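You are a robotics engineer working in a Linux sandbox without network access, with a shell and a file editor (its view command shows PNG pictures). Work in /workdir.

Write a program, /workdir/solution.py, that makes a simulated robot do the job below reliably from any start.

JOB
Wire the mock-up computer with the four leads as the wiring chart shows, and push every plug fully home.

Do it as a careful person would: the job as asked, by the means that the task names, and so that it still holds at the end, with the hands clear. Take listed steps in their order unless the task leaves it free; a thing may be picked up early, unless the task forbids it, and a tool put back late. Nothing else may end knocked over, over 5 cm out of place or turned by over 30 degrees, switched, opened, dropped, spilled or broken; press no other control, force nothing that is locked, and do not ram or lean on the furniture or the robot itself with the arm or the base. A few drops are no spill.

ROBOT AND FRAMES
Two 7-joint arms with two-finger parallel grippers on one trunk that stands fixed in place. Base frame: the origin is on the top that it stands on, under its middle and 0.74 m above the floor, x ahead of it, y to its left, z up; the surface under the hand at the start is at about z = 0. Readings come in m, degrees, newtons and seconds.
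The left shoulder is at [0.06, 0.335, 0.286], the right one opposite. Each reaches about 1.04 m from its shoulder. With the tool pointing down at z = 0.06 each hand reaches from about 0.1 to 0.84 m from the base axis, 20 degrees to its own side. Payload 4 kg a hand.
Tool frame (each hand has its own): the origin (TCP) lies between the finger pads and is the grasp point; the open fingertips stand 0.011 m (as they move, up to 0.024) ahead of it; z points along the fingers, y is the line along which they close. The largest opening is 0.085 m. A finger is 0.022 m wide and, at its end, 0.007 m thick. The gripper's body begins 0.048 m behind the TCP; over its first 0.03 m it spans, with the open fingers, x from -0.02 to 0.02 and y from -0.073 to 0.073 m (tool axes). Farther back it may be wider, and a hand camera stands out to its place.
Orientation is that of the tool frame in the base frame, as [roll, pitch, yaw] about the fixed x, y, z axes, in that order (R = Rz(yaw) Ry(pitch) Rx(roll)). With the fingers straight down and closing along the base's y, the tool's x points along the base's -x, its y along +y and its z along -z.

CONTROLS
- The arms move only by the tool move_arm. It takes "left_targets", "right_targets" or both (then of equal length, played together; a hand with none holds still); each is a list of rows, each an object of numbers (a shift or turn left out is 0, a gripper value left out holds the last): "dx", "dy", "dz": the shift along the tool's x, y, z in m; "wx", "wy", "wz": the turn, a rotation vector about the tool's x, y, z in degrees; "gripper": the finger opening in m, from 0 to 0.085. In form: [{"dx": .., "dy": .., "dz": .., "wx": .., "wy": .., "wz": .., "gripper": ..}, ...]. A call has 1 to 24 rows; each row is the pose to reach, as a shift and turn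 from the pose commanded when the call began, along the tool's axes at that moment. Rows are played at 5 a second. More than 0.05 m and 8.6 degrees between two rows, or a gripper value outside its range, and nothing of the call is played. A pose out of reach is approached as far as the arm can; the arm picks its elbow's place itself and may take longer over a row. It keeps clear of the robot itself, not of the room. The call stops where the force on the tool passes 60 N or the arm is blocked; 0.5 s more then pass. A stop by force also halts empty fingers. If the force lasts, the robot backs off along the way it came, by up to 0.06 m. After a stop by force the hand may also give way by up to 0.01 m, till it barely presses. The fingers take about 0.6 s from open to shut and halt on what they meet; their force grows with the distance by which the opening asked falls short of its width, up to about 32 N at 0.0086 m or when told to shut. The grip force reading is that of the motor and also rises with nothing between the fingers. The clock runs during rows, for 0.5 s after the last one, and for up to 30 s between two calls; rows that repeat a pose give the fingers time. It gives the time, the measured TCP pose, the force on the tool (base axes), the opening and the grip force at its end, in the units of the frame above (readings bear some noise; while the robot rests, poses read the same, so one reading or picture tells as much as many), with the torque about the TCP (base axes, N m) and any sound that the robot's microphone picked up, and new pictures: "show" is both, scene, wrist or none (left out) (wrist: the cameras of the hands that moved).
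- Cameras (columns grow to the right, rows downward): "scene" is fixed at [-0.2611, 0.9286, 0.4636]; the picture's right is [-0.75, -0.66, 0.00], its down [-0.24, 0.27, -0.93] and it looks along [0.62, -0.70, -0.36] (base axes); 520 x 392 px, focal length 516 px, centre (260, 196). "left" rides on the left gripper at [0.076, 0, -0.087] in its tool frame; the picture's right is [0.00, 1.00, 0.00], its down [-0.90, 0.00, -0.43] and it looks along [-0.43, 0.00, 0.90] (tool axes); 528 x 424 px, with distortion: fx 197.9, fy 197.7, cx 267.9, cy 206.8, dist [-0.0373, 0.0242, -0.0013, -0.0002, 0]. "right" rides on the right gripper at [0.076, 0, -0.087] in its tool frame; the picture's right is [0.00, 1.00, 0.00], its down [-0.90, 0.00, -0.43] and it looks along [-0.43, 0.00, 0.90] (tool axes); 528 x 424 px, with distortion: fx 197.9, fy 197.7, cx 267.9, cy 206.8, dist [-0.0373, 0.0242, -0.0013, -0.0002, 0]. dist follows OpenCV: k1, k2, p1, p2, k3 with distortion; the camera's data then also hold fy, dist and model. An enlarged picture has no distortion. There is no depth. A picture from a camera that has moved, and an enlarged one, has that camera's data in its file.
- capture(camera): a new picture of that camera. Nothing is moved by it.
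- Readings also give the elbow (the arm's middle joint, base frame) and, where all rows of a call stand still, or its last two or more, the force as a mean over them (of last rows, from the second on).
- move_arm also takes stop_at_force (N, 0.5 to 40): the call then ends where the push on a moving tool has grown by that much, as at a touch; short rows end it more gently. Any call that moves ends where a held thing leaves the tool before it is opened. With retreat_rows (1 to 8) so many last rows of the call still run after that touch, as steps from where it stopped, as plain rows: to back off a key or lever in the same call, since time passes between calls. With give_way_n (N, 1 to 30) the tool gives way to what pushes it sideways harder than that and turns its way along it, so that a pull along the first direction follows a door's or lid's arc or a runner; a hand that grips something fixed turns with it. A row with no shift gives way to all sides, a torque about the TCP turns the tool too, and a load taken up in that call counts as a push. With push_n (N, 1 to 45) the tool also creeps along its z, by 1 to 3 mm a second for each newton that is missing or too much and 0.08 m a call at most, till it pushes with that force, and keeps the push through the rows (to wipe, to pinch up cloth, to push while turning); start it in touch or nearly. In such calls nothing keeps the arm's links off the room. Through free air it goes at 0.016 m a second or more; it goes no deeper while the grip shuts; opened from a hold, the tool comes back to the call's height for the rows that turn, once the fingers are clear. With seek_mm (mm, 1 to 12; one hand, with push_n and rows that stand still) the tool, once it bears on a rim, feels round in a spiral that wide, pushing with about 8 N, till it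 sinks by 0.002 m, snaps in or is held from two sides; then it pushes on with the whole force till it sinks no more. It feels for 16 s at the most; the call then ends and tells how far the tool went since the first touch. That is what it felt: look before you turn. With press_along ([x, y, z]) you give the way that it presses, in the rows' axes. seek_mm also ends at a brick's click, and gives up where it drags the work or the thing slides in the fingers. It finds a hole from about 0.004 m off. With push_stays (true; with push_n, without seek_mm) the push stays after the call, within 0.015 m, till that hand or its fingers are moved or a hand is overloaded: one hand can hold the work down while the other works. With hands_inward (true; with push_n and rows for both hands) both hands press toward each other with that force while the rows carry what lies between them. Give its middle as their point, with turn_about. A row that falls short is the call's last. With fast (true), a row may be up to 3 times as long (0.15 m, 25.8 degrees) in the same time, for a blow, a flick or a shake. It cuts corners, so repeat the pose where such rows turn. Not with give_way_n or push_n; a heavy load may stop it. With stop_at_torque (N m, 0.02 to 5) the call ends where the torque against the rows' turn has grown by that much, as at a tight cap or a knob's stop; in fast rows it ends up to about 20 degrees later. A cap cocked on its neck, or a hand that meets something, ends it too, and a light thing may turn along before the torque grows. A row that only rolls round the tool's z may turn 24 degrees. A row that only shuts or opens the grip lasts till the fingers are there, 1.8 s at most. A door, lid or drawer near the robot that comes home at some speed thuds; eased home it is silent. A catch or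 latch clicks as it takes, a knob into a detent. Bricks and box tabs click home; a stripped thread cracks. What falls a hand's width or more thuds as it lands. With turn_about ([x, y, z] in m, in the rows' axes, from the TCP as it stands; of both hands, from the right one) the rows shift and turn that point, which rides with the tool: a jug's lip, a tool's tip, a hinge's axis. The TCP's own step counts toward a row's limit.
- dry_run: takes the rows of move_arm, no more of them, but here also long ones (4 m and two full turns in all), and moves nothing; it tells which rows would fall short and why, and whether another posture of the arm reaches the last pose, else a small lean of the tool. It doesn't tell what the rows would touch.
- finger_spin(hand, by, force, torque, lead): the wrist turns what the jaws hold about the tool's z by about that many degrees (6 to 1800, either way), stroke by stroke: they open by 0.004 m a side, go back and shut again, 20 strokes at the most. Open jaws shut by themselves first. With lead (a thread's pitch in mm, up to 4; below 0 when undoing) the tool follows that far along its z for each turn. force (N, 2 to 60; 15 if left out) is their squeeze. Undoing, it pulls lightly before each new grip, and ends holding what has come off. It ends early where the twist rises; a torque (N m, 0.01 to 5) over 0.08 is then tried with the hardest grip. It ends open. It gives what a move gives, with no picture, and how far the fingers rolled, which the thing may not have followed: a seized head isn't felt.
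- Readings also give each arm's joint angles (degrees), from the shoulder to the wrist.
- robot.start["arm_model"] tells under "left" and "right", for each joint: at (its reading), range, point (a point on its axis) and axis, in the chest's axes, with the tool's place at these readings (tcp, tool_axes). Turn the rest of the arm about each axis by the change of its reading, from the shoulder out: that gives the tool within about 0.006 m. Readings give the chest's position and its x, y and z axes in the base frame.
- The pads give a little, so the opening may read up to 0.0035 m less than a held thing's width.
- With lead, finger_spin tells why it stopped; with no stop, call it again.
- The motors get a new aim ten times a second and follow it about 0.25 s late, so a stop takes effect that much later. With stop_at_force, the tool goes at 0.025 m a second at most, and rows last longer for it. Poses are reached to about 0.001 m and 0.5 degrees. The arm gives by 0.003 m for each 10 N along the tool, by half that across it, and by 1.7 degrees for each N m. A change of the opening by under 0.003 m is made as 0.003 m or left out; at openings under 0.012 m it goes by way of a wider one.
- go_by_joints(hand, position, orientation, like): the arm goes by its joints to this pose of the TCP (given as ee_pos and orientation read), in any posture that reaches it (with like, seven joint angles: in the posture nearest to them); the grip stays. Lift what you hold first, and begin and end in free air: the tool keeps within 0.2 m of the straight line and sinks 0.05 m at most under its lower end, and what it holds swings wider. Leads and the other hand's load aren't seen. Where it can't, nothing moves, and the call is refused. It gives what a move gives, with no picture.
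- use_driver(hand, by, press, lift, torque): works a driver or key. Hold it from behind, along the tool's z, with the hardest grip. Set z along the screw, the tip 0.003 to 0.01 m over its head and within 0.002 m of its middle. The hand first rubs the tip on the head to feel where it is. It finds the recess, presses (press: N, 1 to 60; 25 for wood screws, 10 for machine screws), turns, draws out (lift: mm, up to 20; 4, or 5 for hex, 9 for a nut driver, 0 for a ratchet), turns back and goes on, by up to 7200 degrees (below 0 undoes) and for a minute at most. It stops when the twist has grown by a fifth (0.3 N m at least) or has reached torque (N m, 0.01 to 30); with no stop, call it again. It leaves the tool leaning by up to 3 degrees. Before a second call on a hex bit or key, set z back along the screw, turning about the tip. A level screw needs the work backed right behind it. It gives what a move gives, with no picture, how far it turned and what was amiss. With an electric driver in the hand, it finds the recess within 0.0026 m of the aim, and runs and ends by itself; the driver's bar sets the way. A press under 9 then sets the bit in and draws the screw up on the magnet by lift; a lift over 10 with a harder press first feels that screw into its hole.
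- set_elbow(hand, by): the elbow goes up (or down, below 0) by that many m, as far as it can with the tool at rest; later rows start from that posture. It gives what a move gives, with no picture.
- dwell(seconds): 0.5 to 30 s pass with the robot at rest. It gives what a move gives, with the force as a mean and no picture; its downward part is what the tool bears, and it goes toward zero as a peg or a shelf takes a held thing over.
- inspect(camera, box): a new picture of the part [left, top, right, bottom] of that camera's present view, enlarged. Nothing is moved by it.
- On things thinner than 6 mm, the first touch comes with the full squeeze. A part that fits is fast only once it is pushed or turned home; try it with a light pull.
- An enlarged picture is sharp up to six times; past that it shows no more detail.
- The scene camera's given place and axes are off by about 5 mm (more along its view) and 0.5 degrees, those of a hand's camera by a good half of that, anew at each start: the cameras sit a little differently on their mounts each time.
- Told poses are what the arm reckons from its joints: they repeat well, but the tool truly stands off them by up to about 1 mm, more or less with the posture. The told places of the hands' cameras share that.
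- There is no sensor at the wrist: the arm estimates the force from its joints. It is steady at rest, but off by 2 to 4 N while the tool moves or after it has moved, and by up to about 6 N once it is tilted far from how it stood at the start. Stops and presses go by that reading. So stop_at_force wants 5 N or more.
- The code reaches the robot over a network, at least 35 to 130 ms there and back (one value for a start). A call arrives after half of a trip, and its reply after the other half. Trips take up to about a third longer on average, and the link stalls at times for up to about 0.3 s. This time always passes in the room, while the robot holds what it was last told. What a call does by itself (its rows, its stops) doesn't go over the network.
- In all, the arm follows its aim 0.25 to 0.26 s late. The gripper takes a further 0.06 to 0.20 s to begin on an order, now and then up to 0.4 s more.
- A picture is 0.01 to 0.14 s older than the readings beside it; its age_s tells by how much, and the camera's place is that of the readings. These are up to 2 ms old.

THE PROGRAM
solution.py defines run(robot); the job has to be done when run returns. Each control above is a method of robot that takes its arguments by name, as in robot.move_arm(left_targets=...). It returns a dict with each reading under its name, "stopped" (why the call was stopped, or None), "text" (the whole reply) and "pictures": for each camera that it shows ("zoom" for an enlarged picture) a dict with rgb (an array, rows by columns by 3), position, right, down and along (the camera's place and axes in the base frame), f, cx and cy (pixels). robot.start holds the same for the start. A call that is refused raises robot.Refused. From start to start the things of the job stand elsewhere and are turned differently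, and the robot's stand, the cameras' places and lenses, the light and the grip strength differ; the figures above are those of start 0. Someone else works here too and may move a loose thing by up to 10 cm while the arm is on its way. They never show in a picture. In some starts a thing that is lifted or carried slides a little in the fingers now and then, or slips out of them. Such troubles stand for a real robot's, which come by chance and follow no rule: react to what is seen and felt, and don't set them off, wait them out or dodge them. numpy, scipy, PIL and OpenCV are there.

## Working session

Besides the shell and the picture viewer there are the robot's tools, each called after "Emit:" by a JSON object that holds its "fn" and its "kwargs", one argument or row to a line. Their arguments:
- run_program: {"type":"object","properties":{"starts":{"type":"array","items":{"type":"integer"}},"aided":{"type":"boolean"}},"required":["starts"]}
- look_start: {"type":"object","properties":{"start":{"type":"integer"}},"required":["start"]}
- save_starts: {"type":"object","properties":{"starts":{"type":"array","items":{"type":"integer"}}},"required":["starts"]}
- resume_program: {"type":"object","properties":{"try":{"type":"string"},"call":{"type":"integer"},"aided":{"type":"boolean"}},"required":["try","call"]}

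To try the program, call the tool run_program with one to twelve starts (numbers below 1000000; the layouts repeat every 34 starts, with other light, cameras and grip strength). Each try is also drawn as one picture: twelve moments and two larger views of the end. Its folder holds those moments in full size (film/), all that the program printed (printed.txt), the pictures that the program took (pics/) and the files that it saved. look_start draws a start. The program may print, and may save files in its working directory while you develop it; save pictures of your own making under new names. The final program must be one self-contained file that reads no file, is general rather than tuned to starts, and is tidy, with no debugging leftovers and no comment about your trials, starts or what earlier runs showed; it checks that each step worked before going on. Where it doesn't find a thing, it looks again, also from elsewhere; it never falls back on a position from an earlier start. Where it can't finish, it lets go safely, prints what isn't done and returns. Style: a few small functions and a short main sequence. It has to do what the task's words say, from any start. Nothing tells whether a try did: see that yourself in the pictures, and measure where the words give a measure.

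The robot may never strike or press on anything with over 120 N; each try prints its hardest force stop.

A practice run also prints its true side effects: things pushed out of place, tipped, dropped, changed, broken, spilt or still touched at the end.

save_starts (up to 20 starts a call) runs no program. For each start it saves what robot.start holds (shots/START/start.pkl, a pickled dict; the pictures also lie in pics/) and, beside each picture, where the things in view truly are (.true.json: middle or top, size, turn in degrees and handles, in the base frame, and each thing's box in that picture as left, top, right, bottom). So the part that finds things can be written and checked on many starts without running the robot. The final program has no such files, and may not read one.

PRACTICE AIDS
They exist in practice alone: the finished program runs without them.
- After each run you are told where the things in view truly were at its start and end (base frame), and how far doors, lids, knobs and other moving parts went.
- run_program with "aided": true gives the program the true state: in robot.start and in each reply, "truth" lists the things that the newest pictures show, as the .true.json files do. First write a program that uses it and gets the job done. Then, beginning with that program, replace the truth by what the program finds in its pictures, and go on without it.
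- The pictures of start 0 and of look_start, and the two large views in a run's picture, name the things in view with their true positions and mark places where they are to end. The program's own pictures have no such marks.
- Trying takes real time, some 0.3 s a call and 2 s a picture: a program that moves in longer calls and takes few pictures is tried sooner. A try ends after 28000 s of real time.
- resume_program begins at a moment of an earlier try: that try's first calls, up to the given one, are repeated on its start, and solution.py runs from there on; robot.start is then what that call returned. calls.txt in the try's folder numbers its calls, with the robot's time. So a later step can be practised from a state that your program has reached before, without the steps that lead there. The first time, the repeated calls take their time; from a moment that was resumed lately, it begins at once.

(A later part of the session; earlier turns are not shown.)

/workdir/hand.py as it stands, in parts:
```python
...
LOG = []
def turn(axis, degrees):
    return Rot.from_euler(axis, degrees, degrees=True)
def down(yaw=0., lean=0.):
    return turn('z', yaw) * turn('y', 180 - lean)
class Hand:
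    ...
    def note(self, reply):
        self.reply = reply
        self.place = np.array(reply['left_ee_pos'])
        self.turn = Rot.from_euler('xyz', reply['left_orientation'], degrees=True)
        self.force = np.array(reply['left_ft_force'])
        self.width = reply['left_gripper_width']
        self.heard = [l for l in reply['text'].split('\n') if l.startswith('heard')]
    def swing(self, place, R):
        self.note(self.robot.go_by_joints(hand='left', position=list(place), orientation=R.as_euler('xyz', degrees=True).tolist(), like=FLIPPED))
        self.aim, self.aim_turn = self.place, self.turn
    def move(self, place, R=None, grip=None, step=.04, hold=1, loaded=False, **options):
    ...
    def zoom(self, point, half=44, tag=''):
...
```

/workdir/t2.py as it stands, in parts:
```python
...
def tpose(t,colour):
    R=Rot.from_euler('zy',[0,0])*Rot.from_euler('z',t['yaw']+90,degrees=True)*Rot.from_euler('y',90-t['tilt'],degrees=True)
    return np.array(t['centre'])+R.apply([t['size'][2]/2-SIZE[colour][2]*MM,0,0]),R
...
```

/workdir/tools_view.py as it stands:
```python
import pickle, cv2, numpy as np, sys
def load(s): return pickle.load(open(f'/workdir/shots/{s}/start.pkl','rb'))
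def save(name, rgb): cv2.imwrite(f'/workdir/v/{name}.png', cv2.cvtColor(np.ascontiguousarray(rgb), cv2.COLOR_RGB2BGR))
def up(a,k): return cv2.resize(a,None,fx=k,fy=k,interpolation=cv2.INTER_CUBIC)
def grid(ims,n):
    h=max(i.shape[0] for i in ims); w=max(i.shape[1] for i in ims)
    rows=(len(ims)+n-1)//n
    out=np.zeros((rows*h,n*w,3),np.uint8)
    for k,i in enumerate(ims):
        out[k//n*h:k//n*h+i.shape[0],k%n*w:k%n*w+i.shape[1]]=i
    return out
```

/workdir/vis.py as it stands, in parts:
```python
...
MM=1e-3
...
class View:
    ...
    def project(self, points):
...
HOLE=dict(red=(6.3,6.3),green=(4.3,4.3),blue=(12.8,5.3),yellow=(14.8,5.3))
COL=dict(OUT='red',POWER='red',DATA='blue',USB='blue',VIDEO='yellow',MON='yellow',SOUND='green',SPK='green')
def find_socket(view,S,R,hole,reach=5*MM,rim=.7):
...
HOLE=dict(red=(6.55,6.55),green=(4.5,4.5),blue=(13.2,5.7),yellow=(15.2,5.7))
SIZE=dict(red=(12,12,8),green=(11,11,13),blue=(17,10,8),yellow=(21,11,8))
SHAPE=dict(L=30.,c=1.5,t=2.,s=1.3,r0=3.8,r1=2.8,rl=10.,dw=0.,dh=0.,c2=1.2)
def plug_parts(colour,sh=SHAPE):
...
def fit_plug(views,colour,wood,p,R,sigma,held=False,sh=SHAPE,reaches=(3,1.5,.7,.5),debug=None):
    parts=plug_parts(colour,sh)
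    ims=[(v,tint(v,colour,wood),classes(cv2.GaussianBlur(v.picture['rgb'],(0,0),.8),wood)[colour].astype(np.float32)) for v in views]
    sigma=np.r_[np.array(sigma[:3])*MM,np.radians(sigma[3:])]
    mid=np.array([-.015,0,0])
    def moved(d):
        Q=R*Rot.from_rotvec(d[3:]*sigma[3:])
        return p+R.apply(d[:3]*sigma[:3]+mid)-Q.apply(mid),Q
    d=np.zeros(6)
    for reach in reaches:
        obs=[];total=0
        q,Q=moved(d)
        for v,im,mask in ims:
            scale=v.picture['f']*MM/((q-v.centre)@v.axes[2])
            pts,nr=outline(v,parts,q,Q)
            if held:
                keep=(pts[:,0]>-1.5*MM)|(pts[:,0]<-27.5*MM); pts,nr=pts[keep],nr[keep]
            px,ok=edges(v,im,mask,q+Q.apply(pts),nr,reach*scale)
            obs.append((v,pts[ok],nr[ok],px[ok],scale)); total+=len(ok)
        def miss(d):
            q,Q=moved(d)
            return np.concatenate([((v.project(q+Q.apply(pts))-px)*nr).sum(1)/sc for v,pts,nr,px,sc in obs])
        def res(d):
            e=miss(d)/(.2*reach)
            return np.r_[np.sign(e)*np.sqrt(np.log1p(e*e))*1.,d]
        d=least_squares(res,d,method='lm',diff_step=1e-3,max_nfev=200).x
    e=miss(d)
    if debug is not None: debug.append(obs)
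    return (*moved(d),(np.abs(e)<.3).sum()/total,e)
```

Emit:
{"fn": "run_program", "kwargs": {
  "starts": [12],
  "aided": true
}}

```text
start 12: the program ran to its end; ended at 152 s after 123 calls; force stops 0; side effects: none; picture: runs/008_start12/film.png
truly, at the start (base frame, m): yellow video lead middle [0.257, 0.226, 0.003]; yellow video plug middle [0.358, 0.261, 0.006], turned -88.0 degrees; yellow video plug middle [0.36, 0.197, 0.006], turned -88.0 degrees; red power lead middle [0.268, 0.136, 0.003]; red power plug middle [0.373, 0.157, 0.006], turned -96.0 degrees; red power plug middle [0.365, 0.093, 0.006], turned -96.0 degrees; green audio lead middle [0.164, 0.091, 0.003]; green audio plug middle [0.273, 0.091, 0.006], turned -103.0 degrees; green audio plug middle [0.254, 0.031, 0.006], turned -108.0 degrees; blue usb lead middle [0.167, -0.138, 0.003]; blue usb plug middle [0.264, -0.094, 0.005], turned -83.0 degrees; blue usb plug middle [0.272, -0.158, 0.005], turned -83.0 degrees; wiring chart middle [0.598, 0.035, 0.255], turned -90.0 degrees; green key switch middle [0.255, -0.318, 0.019], turned -90.0 degrees; yellow keycap middle [0.36, -0.34, 0.016], turned -90.0 degrees; red keycap middle [0.31, -0.34, 0.016], turned -90.0 degrees
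truly, at the end (base frame, m): yellow video lead middle [0.257, 0.226, 0.003]; yellow video plug middle [0.358, 0.261, 0.006], turned -88.0 degrees; yellow video plug middle [0.36, 0.197, 0.006], turned -88.0 degrees; red power lead middle [0.268, 0.136, 0.003]; red power plug middle [0.373, 0.157, 0.006], turned -96.0 degrees; red power plug middle [0.365, 0.093, 0.006], turned -96.0 degrees; green audio lead middle [0.164, 0.091, 0.003]; green audio plug middle [0.273, 0.091, 0.006], turned -103.0 degrees; green audio plug middle [0.254, 0.031, 0.006], turned -108.0 degrees; blue usb lead middle [0.167, -0.138, 0.003]; blue usb plug middle [0.264, -0.094, 0.005], turned -83.0 degrees; blue usb plug middle [0.272, -0.158, 0.005], turned -83.0 degrees; green key switch middle [0.255, -0.318, 0.019], turned -90.0 degrees; red keycap middle [0.31, -0.34, 0.016], turned -90.0 degrees; red key switch middle [0.255, -0.345, 0.019], turned -90.0 degrees; yellow keycap middle [0.36, -0.34, 0.016], turned -90.0 degrees
yellow {'name': 'yellow video plug', 'centre': [0.36, 0.197, 0.006], 'size': [0.021, 0.011, 0.048], 'yaw': -88.0, 'tilt': 90, 'foot_top_z': [0.0, 0.011]}
!! None [-0.02  0.    0.  ]
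!! None [ 0.02 -0.   -0.  ]
red {'name': 'red power plug', 'centre': [0.373, 0.157, 0.006], 'size': [0.012, 0.012, 0.048], 'yaw': -96.0, 'tilt': 90, 'foot_top_z': [0.0, 0.012]}
!! None [-0.03  0.    0.  ]
!! None [ 0.04  0.01 -0.01]
!! None [-0.    0.01 -0.  ]
!! None [ 0.   -0.01  0.  ]
green {'name': 'green audio plug', 'centre': [0.273, 0.091, 0.006], 'size': [0.011, 0.011, 0.053], 'yaw': -103.0, 'tilt': 90, 'foot_top_z': [0.0, 0.011]}
blue {'name': 'blue usb plug', 'centre': [0.272, -0.158, 0.005], 'size': [0.017, 0.01, 0.048], 'yaw': -83.0, 'tilt': 90, 'foot_top_z': [0.0, 0.01]}
```

```bash
cd /workdir && cat > t3.py <<'EOF'
from vis import *
import pickle
from tools_view import save,grid
L=pickle.load(open('runs/008_start12/log.pkl','rb'))
ims=[r['pictures']['zoom']['rgb'][::-1,::-1][::2,::2] for t,r in L if t.startswith('plug')]
save('a',grid(ims,6))
ims=[r['pictures']['zoom']['rgb'][::-1,::-1][::2,::2] for t,r in L if t.startswith('socket')]
save('b',grid(ims,6))
EOF
python t3.py
```

```text
(no output)
```

View /workdir/v/a.png

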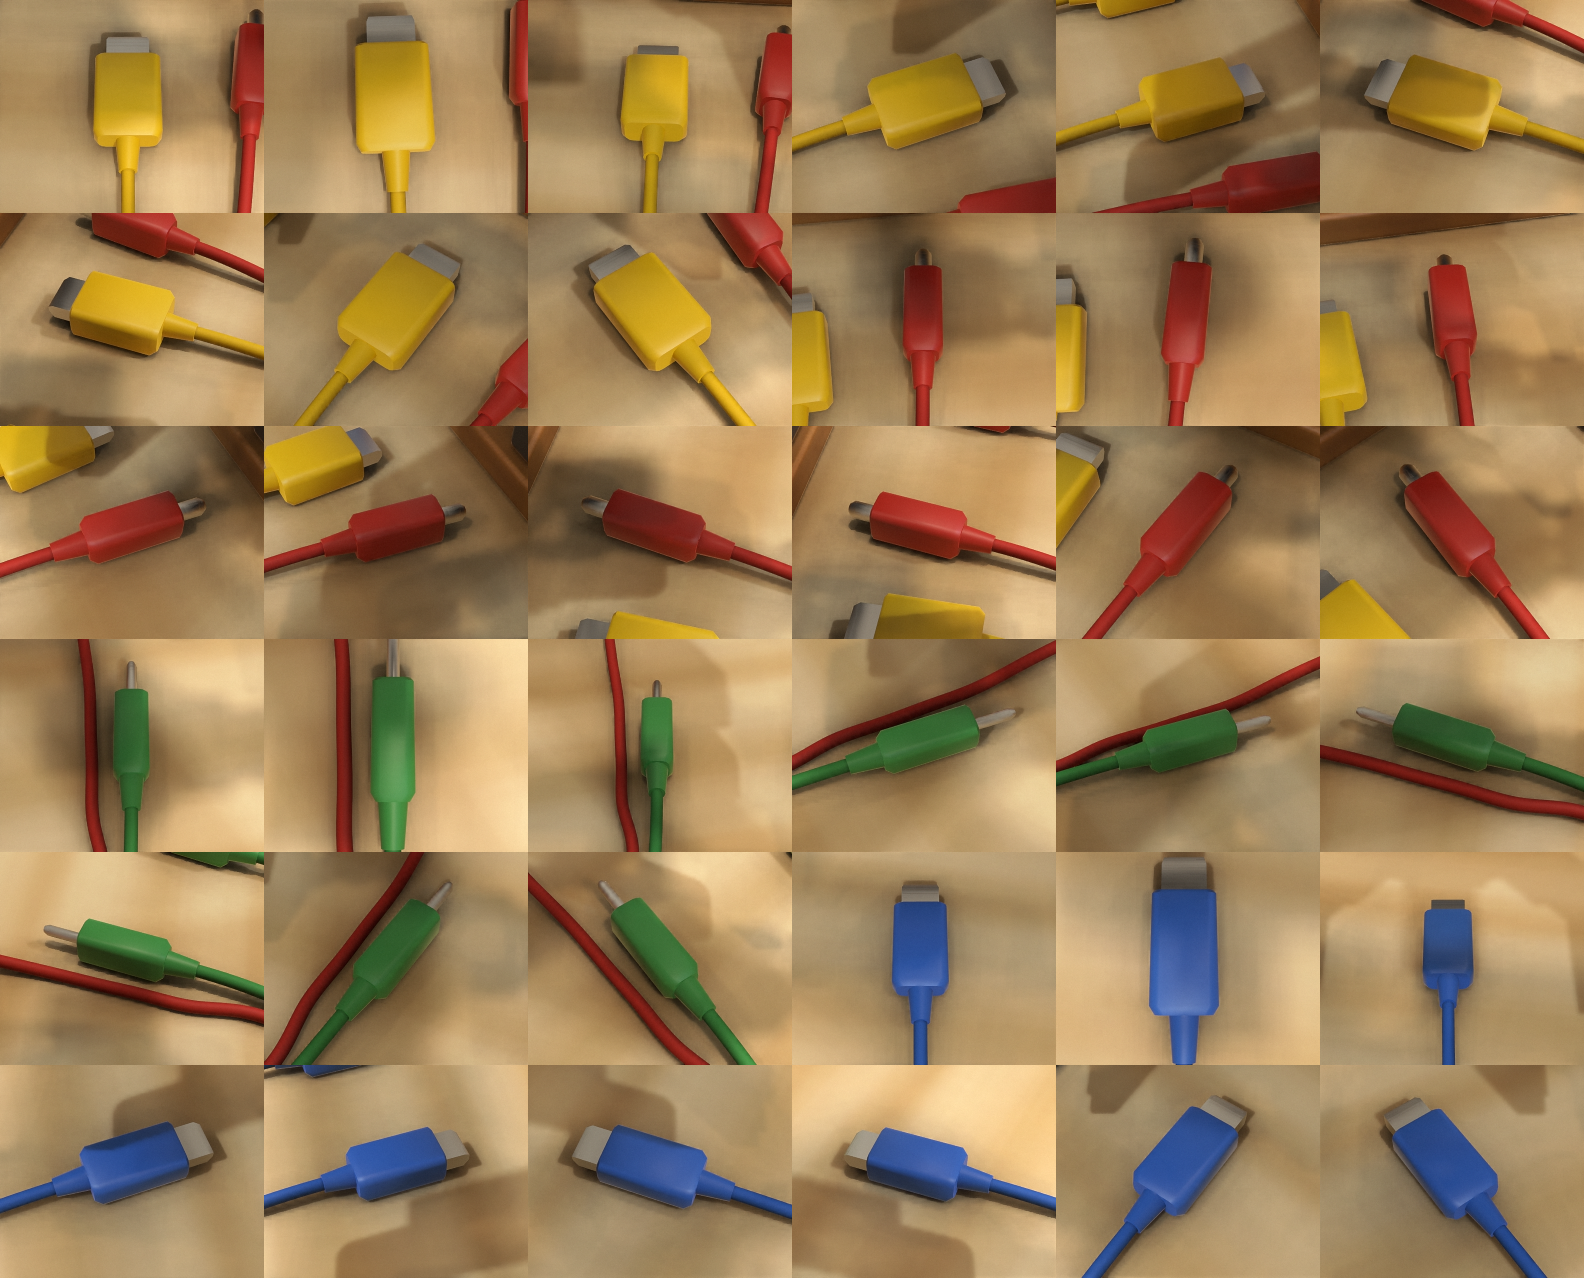

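View /workdir/v/b.png

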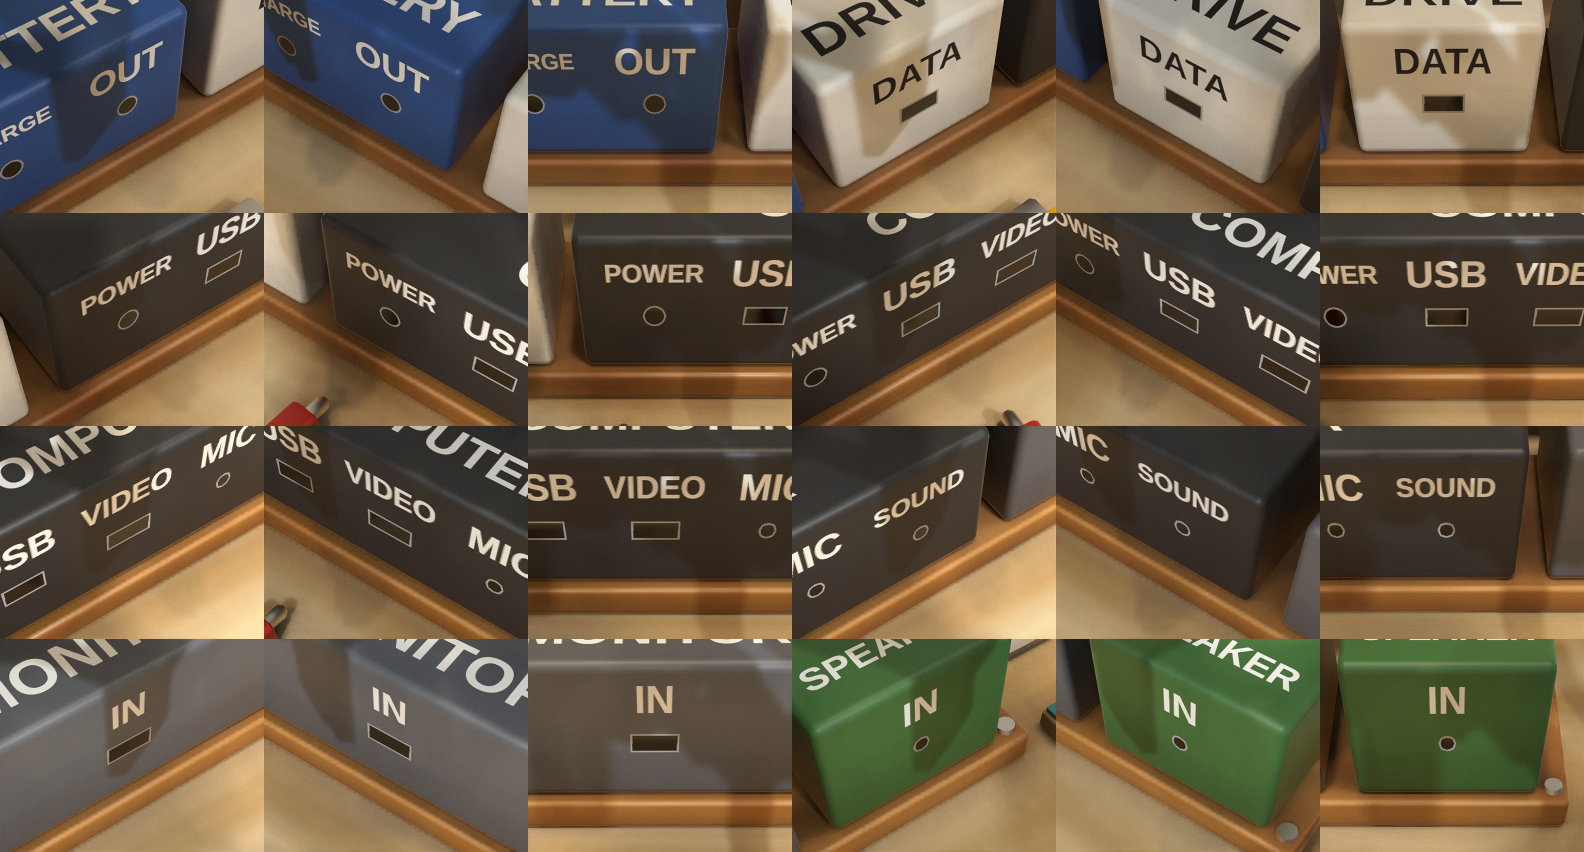

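```bash
cd /workdir && cat > t4.py <<'EOF'
from vis import *
import pickle
np.set_printoptions(precision=2,suppress=True,linewidth=200)
SOCK = dict(OUT=.244, DATA=.177, POWER=.107, USB=.069, VIDEO=.031, SOUND=-.045, MON=-.157, SPK=-.277)
L=pickle.load(open('runs/008_start12/log.pkl','rb'))
print({k:v for k,v in L[1][1]['pictures']['zoom'].items() if k!='rgb'}, L[1][1]['ref']['left_orientation'])
obs=[]
for t,r in L:
    if t.startswith('socket'):
        k=t.split()[1]; v=View(r['pictures']['zoom']); S=np.array([.42,.035+SOCK[k],.035])
        P,sc=find_socket(v,S,Rot.identity(),HOLE[COL[k]])
        obs.append((k,v.picture,v.project(P))); print(k,(P-S)*1000,round(sc,2))
names=list(SOCK)
def res(x,free=True,pr=False):
    m=np.r_[x[:3]*MM,np.radians(x[3:6])]; out=[]
    for k,pic,px in obs:
        v=View(pic,m); S=np.array([.42+x[6]*MM,.035+x[7]*MM,.035])+Rot.from_euler('z',x[8],degrees=True).apply([0,SOCK[k]+x[9+names.index(k)]*MM*free,0])
        e=(v.project(S)-px)*((S-v.centre)@v.axes[2])/pic['f']/MM; out.append(e/.3)
        if pr: print(k,e)
    return np.r_[np.concatenate(out),x[:3]/2,x[3:6]/.3,x[9:]/1.]
x=least_squares(res,np.zeros(17)).x; print(x); res(x,pr=True)
pickle.dump(np.r_[x[:3]*MM,np.radians(x[3:6])],open('m12.pkl','wb'))
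x=least_squares(lambda x:res(x,False),np.zeros(17)).x; print(x, np.std(res(x,False))*.3)
EOF
python t4.py
```

```text
{'position': array([0.32, 0.35, 0.18]), 'right': array([0.57, 0.82, 0.  ]), 'down': array([ 0.74, -0.52,  0.43]), 'along': array([ 0.35, -0.24, -0.9 ]), 'f': 1168.6, 'cx': 269.1, 'cy': -95.7, 'age_s': 0.103} [180.0, -0.1, 145.0]
OUT [0.   1.05 1.3 ] 0.95
OUT [0.   2.87 0.58] 0.98
OUT [0.   1.82 1.23] 0.98
DATA [0.   1.19 1.16] 0.92
DATA [0.   2.88 0.46] 0.96
DATA [0.   2.29 1.48] 0.96
POWER [0.   0.98 1.45] 0.96
POWER [0.   2.72 0.63] 0.97
POWER [0.   1.8  1.47] 0.97
USB [0.   0.93 1.19] 0.95
USB [0.   2.62 0.33] 0.98
USB [0.   1.83 1.32] 0.96
VIDEO [0.   0.77 1.03] 0.94
VIDEO [0.   3.   0.23] 0.97
VIDEO [0.   1.83 1.16] 0.95
SOUND [0.   0.95 0.96] 0.96
SOUND [0.   2.76 0.45] 0.97
SOUND [0.   1.94 0.99] 0.96
MON [0.   0.8  0.77] 0.97
MON [0.   2.89 0.24] 0.98
MON [0.   1.93 0.92] 0.97
SPK [0.   0.9  1.18] 0.97
SPK [0.   3.05 0.08] 0.97
SPK [0.   1.97 0.71] 0.97
[-0.22 -1.41  0.23 -0.1   0.05 -0.11 -1.37  1.35 -0.05  0.01  0.22 -0.08 -0.12 -0.05  0.   -0.01  0.03]
OUT [0.03 0.05]
OUT [-0.12 -0.02]
OUT [0.1  0.07]
DATA [0.06 0.07]
DATA [0.09 0.11]
DATA [-0.16 -0.19]
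POWER [-0.04 -0.12]
POWER [-0.   -0.09]
POWER [ 0.03 -0.23]
USB [-0.05  0.03]
USB [0.07 0.1 ]
USB [-0.04 -0.11]
VIDEO [0.12 0.01]
VIDEO [-0.16  0.01]
VIDEO [0.04 0.01]
SOUND [-0.02  0.07]
SOUND [ 0.11 -0.04]
SOUND [-0.03  0.12]
MON [0.04 0.07]
MON [ 0.05 -0.03]
MON [-0.03  0.11]
SPK [-0.08 -0.24]
SPK [ 0.   -0.04]
SPK [-0.03  0.23]
[-0.22 -1.4   0.23 -0.1   0.05 -0.11 -1.37  1.35 -0.05  0.    0.    0.    0.    0.    0.    0.    0.  ] 0.10896557544341041
```

```bash
cd /workdir && cat > t5.py <<'EOF'
from vis import *
from t2 import tpose,draw
import pickle
from tools_view import save,grid
np.set_printoptions(precision=2,suppress=True,linewidth=200)
L=pickle.load(open('runs/008_start12/log.pkl','rb')); m=pickle.load(open('m12.pkl','rb')); wood=(1,.82,.57)
keys=['L','c','t','s','r0','r1','rl','dw','dh','c2']
def sdist(px,hull):
    a=hull; b=np.roll(hull,-1,0); d=b-a; n=np.c_[d[:,1],-d[:,0]]/np.linalg.norm(d,axis=1)[:,None]
    return ((px[:,None]-a)*n).sum(2).max(1)
ims=[]
for colour in SIZE:
    R_=[r for t,r in L if t=='plug '+colour]; vs=[View(r['pictures']['zoom'],m) for r in R_]
    p,R=tpose(R_[0]['t'],colour); sh=dict(SHAPE)
    for it in range(3):
        dbg=[]
        q,Q,g,e=fit_plug(vs,colour,wood,p,R,[3,3,3,1,5,3],sh=sh,debug=dbg,reaches=(3,1.5,1,1) if it==0 else (1,.7))
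        def unpack(x):
            return q+x[:3]*MM,Q*Rot.from_rotvec(x[3:6],degrees=True),dict(zip(keys,x[6:]))
        def res(x):
            a,A,s=unpack(x); out=[]
            for v,pts,nr,px,sc in dbg[0]:
                hs=[]
                for part in plug_parts(colour,s):
                    u=v.project(a+A.apply(part)); hs.append(u[cv2.convexHull(u.astype(np.float32),returnPoints=False)[:,0]])
                out.append(np.minimum(sdist(px,hs[0]),sdist(px,hs[1]))/sc)
            return np.r_[np.concatenate(out),(x[6:]-[SHAPE[k] for k in keys])*.05]
        r=least_squares(res,np.r_[np.zeros(6),[sh[k] for k in keys]],loss='soft_l1',f_scale=.1)
        p,R,sh=unpack(r.x)
    print(colour,p*1000,R.as_euler('xyz',degrees=True),{k:round(float(v),2) for k,v in sh.items()},np.median(np.abs(r.fun)).round(3))
    for k in (1,2,4):
        im=vs[k].picture['rgb'].copy()
        for part in plug_parts(colour,sh):
            h=cv2.convexHull(vs[k].project(p+R.apply(part)).astype(np.float32))
            cv2.polylines(im,[(h*16).astype(np.int32)],True,(255,255,255),1,cv2.LINE_AA,4)
        ims.append(im[::-1,::-1])
save('a',grid(ims,3))
EOF
python t5.py
```

```text
red [386.03 155.59   7.17] [-0.79  0.27 -6.53] {'L': 28.76, 'c': 1.4, 't': 2.12, 's': 1.24, 'r0': 3.72, 'r1': 2.74, 'rl': 9.95, 'dw': -0.39, 'dh': -0.14, 'c2': 1.5} 0.067
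green [284.09  88.49   6.75] [  2.39   0.33 -12.69] {'L': 28.69, 'c': 1.62, 't': 1.95, 's': 1.19, 'r0': 3.72, 'r1': 2.66, 'rl': 10.17, 'dw': -0.28, 'dh': 0.01, 'c2': 1.9} 0.092
blue [ 285.52 -155.24    6.39] [1.3  0.15 7.34] {'L': 28.75, 'c': 1.45, 't': 2.16, 's': 1.25, 'r0': 3.78, 'r1': 2.69, 'rl': 10.13, 'dw': -0.25, 'dh': -0.21, 'c2': 1.67} 0.095
yellow [373.99 198.31   6.66] [0.18 0.4  2.09] {'L': 28.82, 'c': 1.42, 't': 2.14, 's': 1.09, 'r0': 3.79, 'r1': 2.67, 'rl': 10.11, 'dw': -0.25, 'dh': -0.32, 'c2': 1.87} 0.076
```

```bash
cd /workdir && python - <<'EOF'
s=open('vis.py').read()
s=s.replace("SHAPE=dict(L=30.,c=1.5,t=2.,s=1.3,r0=3.8,r1=2.8,rl=10.,dw=0.,dh=0.,c2=1.2)","SHAPE=dict(L=28.75,c=1.45,t=2.1,s=1.2,r0=3.75,r1=2.7,rl=10.1,dw=-.3,dh=-.2,c2=1.7)")
s=s.replace("SIZE=dict(red=(12,12,8),green=(11,11,13),blue=(17,10,8),yellow=(21,11,8))","SIZE=dict(red=(12,12,9),green=(11,11,14),blue=(17,10,9),yellow=(21,11,9))")
s=s.replace("pts[:,0]<-27.5*MM","pts[:,0]<-26.5*MM")
open('vis.py','w').write(s)
EOF
cat > e2.py <<'EOF'
import pickle
np.set_printoptions(precision=1,suppress=True,linewidth=200)
SOCK = dict(OUT=.244, DATA=.177, POWER=.107, USB=.069, VIDEO=.031, SOUND=-.045, MON=-.157, SPK=-.277)
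PLAN=[('yellow','MON',1),('yellow','VIDEO',1),('red','OUT',-1),('red','POWER',-1),('blue','DATA',-1),('blue','USB',-1),('green','SPK',1),('green','SOUND',1)]
def tpose(t,colour):
    R=turn('z',t['yaw']+90)*turn('y',90-t['tilt'])
    return np.array(t['centre'])+R.apply([t['size'][2]/2-SIZE[colour][2]*MM,0,0]),R
def run(robot):
    try: main(robot)
    finally: pickle.dump(LOG, open('log.pkl','wb'))
def main(robot):
    t = [t for t in robot.start['truth'] if 'chart' in t['name']][0]
    ryaw = t['yaw']+90; rig = turn('z', ryaw)
    O = np.array(t['centre'])*[1, 1, 0]+rig.apply([-.178, 0, 0])
    robot.go_by_joints(hand='right', position=[.25,-.5,.4], orientation=down(-40).as_euler('xyz',degrees=True).tolist())
    H = Hand(robot); wood=(1,.82,.57)
    V = O+[-.085, 0, .21]
    H.swing(V+[0,0,.1], down())
    obs=[]
    for (k, y),(yaw,back,up) in zip(SOCK.items(),[(-35, .045, .06), (35, .045, .06), (0, .10, .05),(0,0,.06)]*2):
        S = O+rig.apply([0, y, .034]); R = down(yaw, 0)
        H.move(S+R.apply([back, 0, -up]), R, grip=.085); v=H.zoom(S, 44, 'socket '+k)
        P,sc=find_socket(v,S,rig,HOLE[COL[k]]); obs.append((k,v.picture,v.project(P)))
    def res(x):
        m=np.r_[x[:3]*MM,np.radians(x[3:6])]; out=[]
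        for k,pic,px in obs:
            v=View(pic,m); S=O+[x[6]*MM,x[7]*MM,.034]+turn('z',ryaw+x[8]).apply([0,SOCK[k],0])
            out.append((v.project(S)-px)*((S-v.centre)@v.axes[2])/pic['f']/MM/.15)
        return np.r_[np.concatenate(out),x[:3]/2,x[3:6]/.3]
    x=least_squares(res,np.zeros(9)).x; print('cal',x.round(2).tolist(),np.std(res(x))*.15)
    H.mount=np.r_[x[:3]*MM,np.radians(x[3:6])]; O=O+[x[6]*MM,x[7]*MM,0]; ryaw+=x[8]; rig=turn('z',ryaw); n=rig.apply(X)
    for i,(colour, sock, side) in enumerate(PLAN):
        print('==', colour, sock)
        H.move(V, down(), grip=.085, show='wrist'); LOG.append(('over', H.reply))
        ps = [t for t in H.reply['truth'] if 'plug' in t['name'] and colour in t['name'] and not (t['centre'][2] > .03 and t['centre'][0] > O[0]-.035)]
        if not ps: continue
        t = min(ps, key=lambda t: side*t['centre'][1])
        p,Q=tpose(t,colour); w,h,metal=np.array(SIZE[colour])*MM
        mid=p+Q.apply([-.015,0,0]); R=down(t['yaw']+90)
        H.move(mid+R.apply([-.05,0,-.075]),R,grip=.085); v1=H.zoom(mid,50,'top '+colour)
        H.move(mid+R.apply([0,0,-.075]),R); v2=H.zoom(mid,50,'hover '+colour)
        p,Q,g,e=fit_plug([v1,v2],colour,wood,p,Q,[3,3,3,5,5,3]); print('fit',p*1000,Q.as_euler('xyz',degrees=True),round(g,2))
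        yaw=Q.as_euler('xyz',degrees=True)[2]; R=down(yaw)
        G=p+Q.apply([-.015,0,0])+[0,0,-h/2+.027]
        H.move(G+[0,0,.02],R,grip=w+.008,hold=3)
        H.move(G,stop_at_force=8,step=.005)
        H.move(H.aim,grip=0,hold=4)
        mid=p+Q.apply([-.015,0,0])
        hp,hQ=H.turn.inv().apply(p-H.place),H.turn.inv()*Q
        def inhand(tag,hp,hQ,sig):
            p,Q=H.place+H.turn.apply(hp),H.turn*hQ
            v=H.zoom(p+Q.apply([-.015,0,0]),50,tag+' '+colour)
            q,Q2,g,e=fit_plug([v],colour,wood,p,Q,sig,held=True)
            print(tag,(Q.inv().apply(q-p))*1000,(Q.inv()*Q2).as_rotvec(degrees=True),round(g,2))
            return H.turn.inv().apply(q-H.place),H.turn.inv()*Q2
        hp,hQ=inhand('grip',hp,hQ,[1,1,.2,.3,.5,1])
        H.move(H.aim+[0,0,.07])
        S=O+rig.apply([0,SOCK[sock],.034]); R=rig*hQ.inv()
        A=S-n*metal-R.apply(hp)
        H.move(A-n*.035+[0,0,.04],R); H.move(A-n*.035)
        inhand('free',hp,hQ,[3,3,3,1,5,3])
        hp,hQ=inhand('held',hp,hQ,[1,1,.3,.3,1,1]); R=rig*hQ.inv()
        A=S-n*metal-R.apply(hp)
        H.move(A-n*.008,R,hold=2); v=H.zoom(S-n*.01,44,'front '+colour)
        P,sc=find_socket(v,S,rig,HOLE[colour],3*MM); print('sock',(P-S)*1000,round(sc,2),'err',(H.place-H.aim)*1000)
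        A=A+(P-S)*[1,1,0]-(H.place-H.aim)
        def state(T): return (H.place-T)*1000,(H.turn*R.inv()).as_rotvec(degrees=True),H.force,H.heard
        if i%2==0:
            for dy,dz in ((0,0),(0,1),(0,-1),(0,2),(0,-2),(1,0),(-1,0),(2,0),(-2,0)):
                T=A+[0,dy*MM,dz*MM]
                H.move(T-n*.003,loaded=True); H.move(T+n*.005,step=.003,hold=2,loaded=True); s=state(T)
                H.move(T-n*.003,step=.003,hold=2,loaded=True); print((dy,dz),*s,'|',state(T)[0])
            inhand('again',hp,hQ,[1,1,.3,.3,1,1])
        H.move(A-n*.003,loaded=True)
        C=R; off=np.zeros(3)
        for d in np.arange(2,36,2)*MM:
            H.move(A+n*d+off,C,hold=1,loaded=True); s=state(A); print(round(d*1000),*s)
            C=R*H.turn.inv()*C; e=H.place-A; off=off-(e-n*(e@n))*.7
            if H.heard or -H.force@n>32: break
        H.move(H.place,H.turn,hold=2,loaded=True); print('relax',*state(A))
        H.move(H.aim, grip=w+.008, hold=3)
        H.move(H.aim+[-.005, 0, .04]); v=H.zoom(S-n*.02, 50, 'after '+colour)
        q,Q2,g,e=fit_plug([v],colour,wood,S,rig,[3,1,.3,1,3,3]); print('after',(q-S)*1000,Q2.as_euler('xyz',degrees=True),round(g,2))
        H.move(H.aim+[-.02,0,.05],show='wrist')
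        print([(t['centre'], t['yaw'], t['tilt']) for t in H.reply['truth'] if 'plug' in t['name'] and colour in t['name']])
EOF
cat vis.py hand.py e2.py > solution.py
```

```text
(no output)
```

Emit:
{"fn": "run_program", "kwargs": {
  "starts": [12],
  "aided": true
}}

```text
start 12: the program ran to its end; ended at 443 s after 384 calls; force stops 0; side effects: none; picture: runs/009_start12/film.png
truly, at the start (base frame, m): yellow video lead middle [0.257, 0.226, 0.003]; yellow video plug middle [0.358, 0.261, 0.006], turned -88.0 degrees; yellow video plug middle [0.36, 0.197, 0.006], turned -88.0 degrees; red power lead middle [0.268, 0.136, 0.003]; red power plug middle [0.373, 0.157, 0.006], turned -96.0 degrees; red power plug middle [0.365, 0.093, 0.006], turned -96.0 degrees; green audio lead middle [0.164, 0.091, 0.003]; green audio plug middle [0.273, 0.091, 0.006], turned -103.0 degrees; green audio plug middle [0.254, 0.031, 0.006], turned -108.0 degrees; blue usb lead middle [0.167, -0.138, 0.003]; blue usb plug middle [0.264, -0.094, 0.005], turned -83.0 degrees; blue usb plug middle [0.272, -0.158, 0.005], turned -83.0 degrees; wiring chart middle [0.598, 0.035, 0.255], turned -90.0 degrees; green key switch middle [0.255, -0.318, 0.019], turned -90.0 degrees; yellow keycap middle [0.36, -0.34, 0.016], turned -90.0 degrees; red keycap middle [0.31, -0.34, 0.016], turned -90.0 degrees
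truly, at the end (base frame, m): yellow video lead middle [0.315, -0.027, 0.017]; yellow video plug middle [0.405, 0.067, 0.033], turned -90.0 degrees; yellow video plug middle [0.405, -0.121, 0.034], turned -90.0 degrees; red power lead middle [0.309, 0.212, 0.018]; red power plug middle [0.405, 0.28, 0.034], turned -90.0 degrees; red power plug middle [0.405, 0.143, 0.034], turned -90.0 degrees; green audio lead middle [0.321, -0.126, 0.021]; green audio plug middle [0.402, -0.01, 0.034], turned -88.0 degrees; green audio plug middle [0.407, -0.241, 0.034], turned -91.0 degrees; blue usb lead middle [0.306, 0.159, 0.019]; blue usb plug middle [0.405, 0.213, 0.034], turned -90.0 degrees; blue usb plug middle [0.405, 0.105, 0.034], turned -90.0 degrees; wiring chart middle [0.598, 0.035, 0.255], turned -90.0 degrees; green key switch middle [0.255, -0.318, 0.019], turned -90.0 degrees; yellow keycap middle [0.36, -0.34, 0.016], turned -90.0 degrees; red keycap middle [0.31, -0.34, 0.016], turned -90.0 degrees
0.6]
(-1, 0) [ 1.3  1.  -0.8] [0.2 0.3 0.3] [-7.7  4.   3. ] [] | [-2.   0.8 -0.2]
(2, 0) [ 2.7 -0.6 -1.1] [-0.2  0.2  0.1] [-5.4 -2.8  0.6] [] | [-2.7  0.5 -0.5]
(-2, 0) [ 0.1  0.2 -0.3] [-0.   0.4  0.2] [-8.5  2.1  1.5] [] | [-2.1  0.7 -0.7]
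again [0.3 0.  0.1] [-0.  -0.8  0.1] 0.77
2 [ 2.2  1.1 -1.1] [-0.   0.1  0.3] [-2.9 -0.3 -0.1] []
4 [ 2.8  1.  -0.8] [0.2 0.3 0. ] [-5.9  2.8  0.4] []
6 [ 3.6  1.  -1. ] [0.3 0.2 0.1] [-7.4  4.2 -0.8] []
8 [ 3.9  1.1 -1.2] [ 0.2 -0.1 -0.1] [-9.   6.7  0.2] []
10 [ 5.   0.8 -1.1] [ 0.4  0.1 -0.1] [-10.    9.1   1.3] []
12 [ 7.9  0.9 -1. ] [-0.   0.3  0.2] [-9.6  9.1 -1. ] []
14 [ 7.8  0.9 -1.2] [ 0.3 -0.1 -0.1] [-11.2   8.8  -2.1] []
16 [ 8.4  0.9 -0.9] [0.1 0.5 0.1] [-13.1  10.6  -2.7] []
18 [ 8.4  1.  -1. ] [-0.1  0.2 -0.2] [-16.2  12.6  -1.4] []
20 [ 8.9  0.8 -1. ] [ 0.3 -0.2  0. ] [-19.1  13.   -3. ] []
22 [ 9.6  0.8 -0.7] [ 0.3  0.4 -0.2] [-20.1  17.5  -2.1] []
24 [ 9.9  0.7 -0.8] [0.4 0.1 0.1] [-22.9  18.3  -1.6] []
26 [10.2  0.9 -1. ] [-0.   0.2 -0.2] [-25.7  19.6  -2.2] []
28 [13.9  0.8 -0.9] [-0.1 -0.2  0. ] [-22.3  20.7  -2.6] ['heard: snap']
relax [13.9  1.1 -0.9] [-0.1 -0.1  0.2] [-2.8  1.3  2. ] []
after [-0.2 -0.3  1.1] [-0.1 -2.  -0.2] 0.61
[([0.26, -0.018, 0.006], -16.0, 90), ([0.407, -0.241, 0.034], -90.0, 91)]
== green SOUND
fit [262.   -6.3   6.5] [ 0.5  3.2 74.3] 0.94
grip [-2.8  2.   0. ] [ 0.1 -0.2  0.3] 0.84
free [ 0.3 -0.5 -0.6] [ 0.4 -2.4 -0. ] 0.9
held [-0.3 -0.2 -0. ] [ 0.1 -0.2  0.2] 0.89
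sock [0.  0.1 0.1] 0.97 err [-0.6  1.  -0.6]
2 [ 1.2  0.7 -0.5] [-0.  0. -0.] [-4.4 -0.4  2.8] []
4 [ 2.3  1.  -0.4] [-0.   0.1  0.1] [-5.5  0.4  1.9] []
6 [ 3.2  1.1 -0.1] [0.2 0.3 0.1] [-6.6  1.3  0.3] []
8 [ 6.3  0.8 -0.2] [0.1 0.  0.2] [-4.4  1.6  1.4] []
10 [ 6.3  0.8 -0.2] [ 0.4 -0.1 -0.1] [-8.7  4.7  1.8] []
12 [ 6.5  0.9 -0.1] [0.1 0.1 0.1] [-10.4   6.2   3.5] []
14 [7.1 0.8 0. ] [0.1 0.3 0.1] [-13.9   7.    3.4] []
16 [ 7.3  0.8 -0.1] [ 0.4  0.  -0.2] [-16.1   6.7   4.8] []
18 [ 7.6  0.8 -0.1] [ 0.2  0.2 -0. ] [-19.5   9.5   5.7] []
20 [ 8.3  0.8 -0.1] [-0.1  0.   0.1] [-21.7  10.7   7.3] []
22 [ 8.5  0.8 -0.1] [-0.   0.2  0.1] [-24.8  12.1   8.7] []
24 [9.  0.6 0. ] [0.2 0.3 0.1] [-27.1  13.3   9.3] []
26 [ 9.1  0.6 -0.1] [ 0.4  0.2 -0.2] [-28.9  13.9   8.8] []
28 [ 9.4  0.7 -0.3] [ 0.2  0.1 -0.1] [-32.   15.1   9.9] []
relax [ 9.5  0.9 -0.2] [-0.   0.2 -0. ] [-0.3 -2.7  0.3] []
after [-5.2 -0.4 -0.3] [-0.9  4.3  1.3] 0.91
[([0.402, -0.01, 0.034], -88.0, 91), ([0.407, -0.241, 0.034], -91.0, 91)]
```

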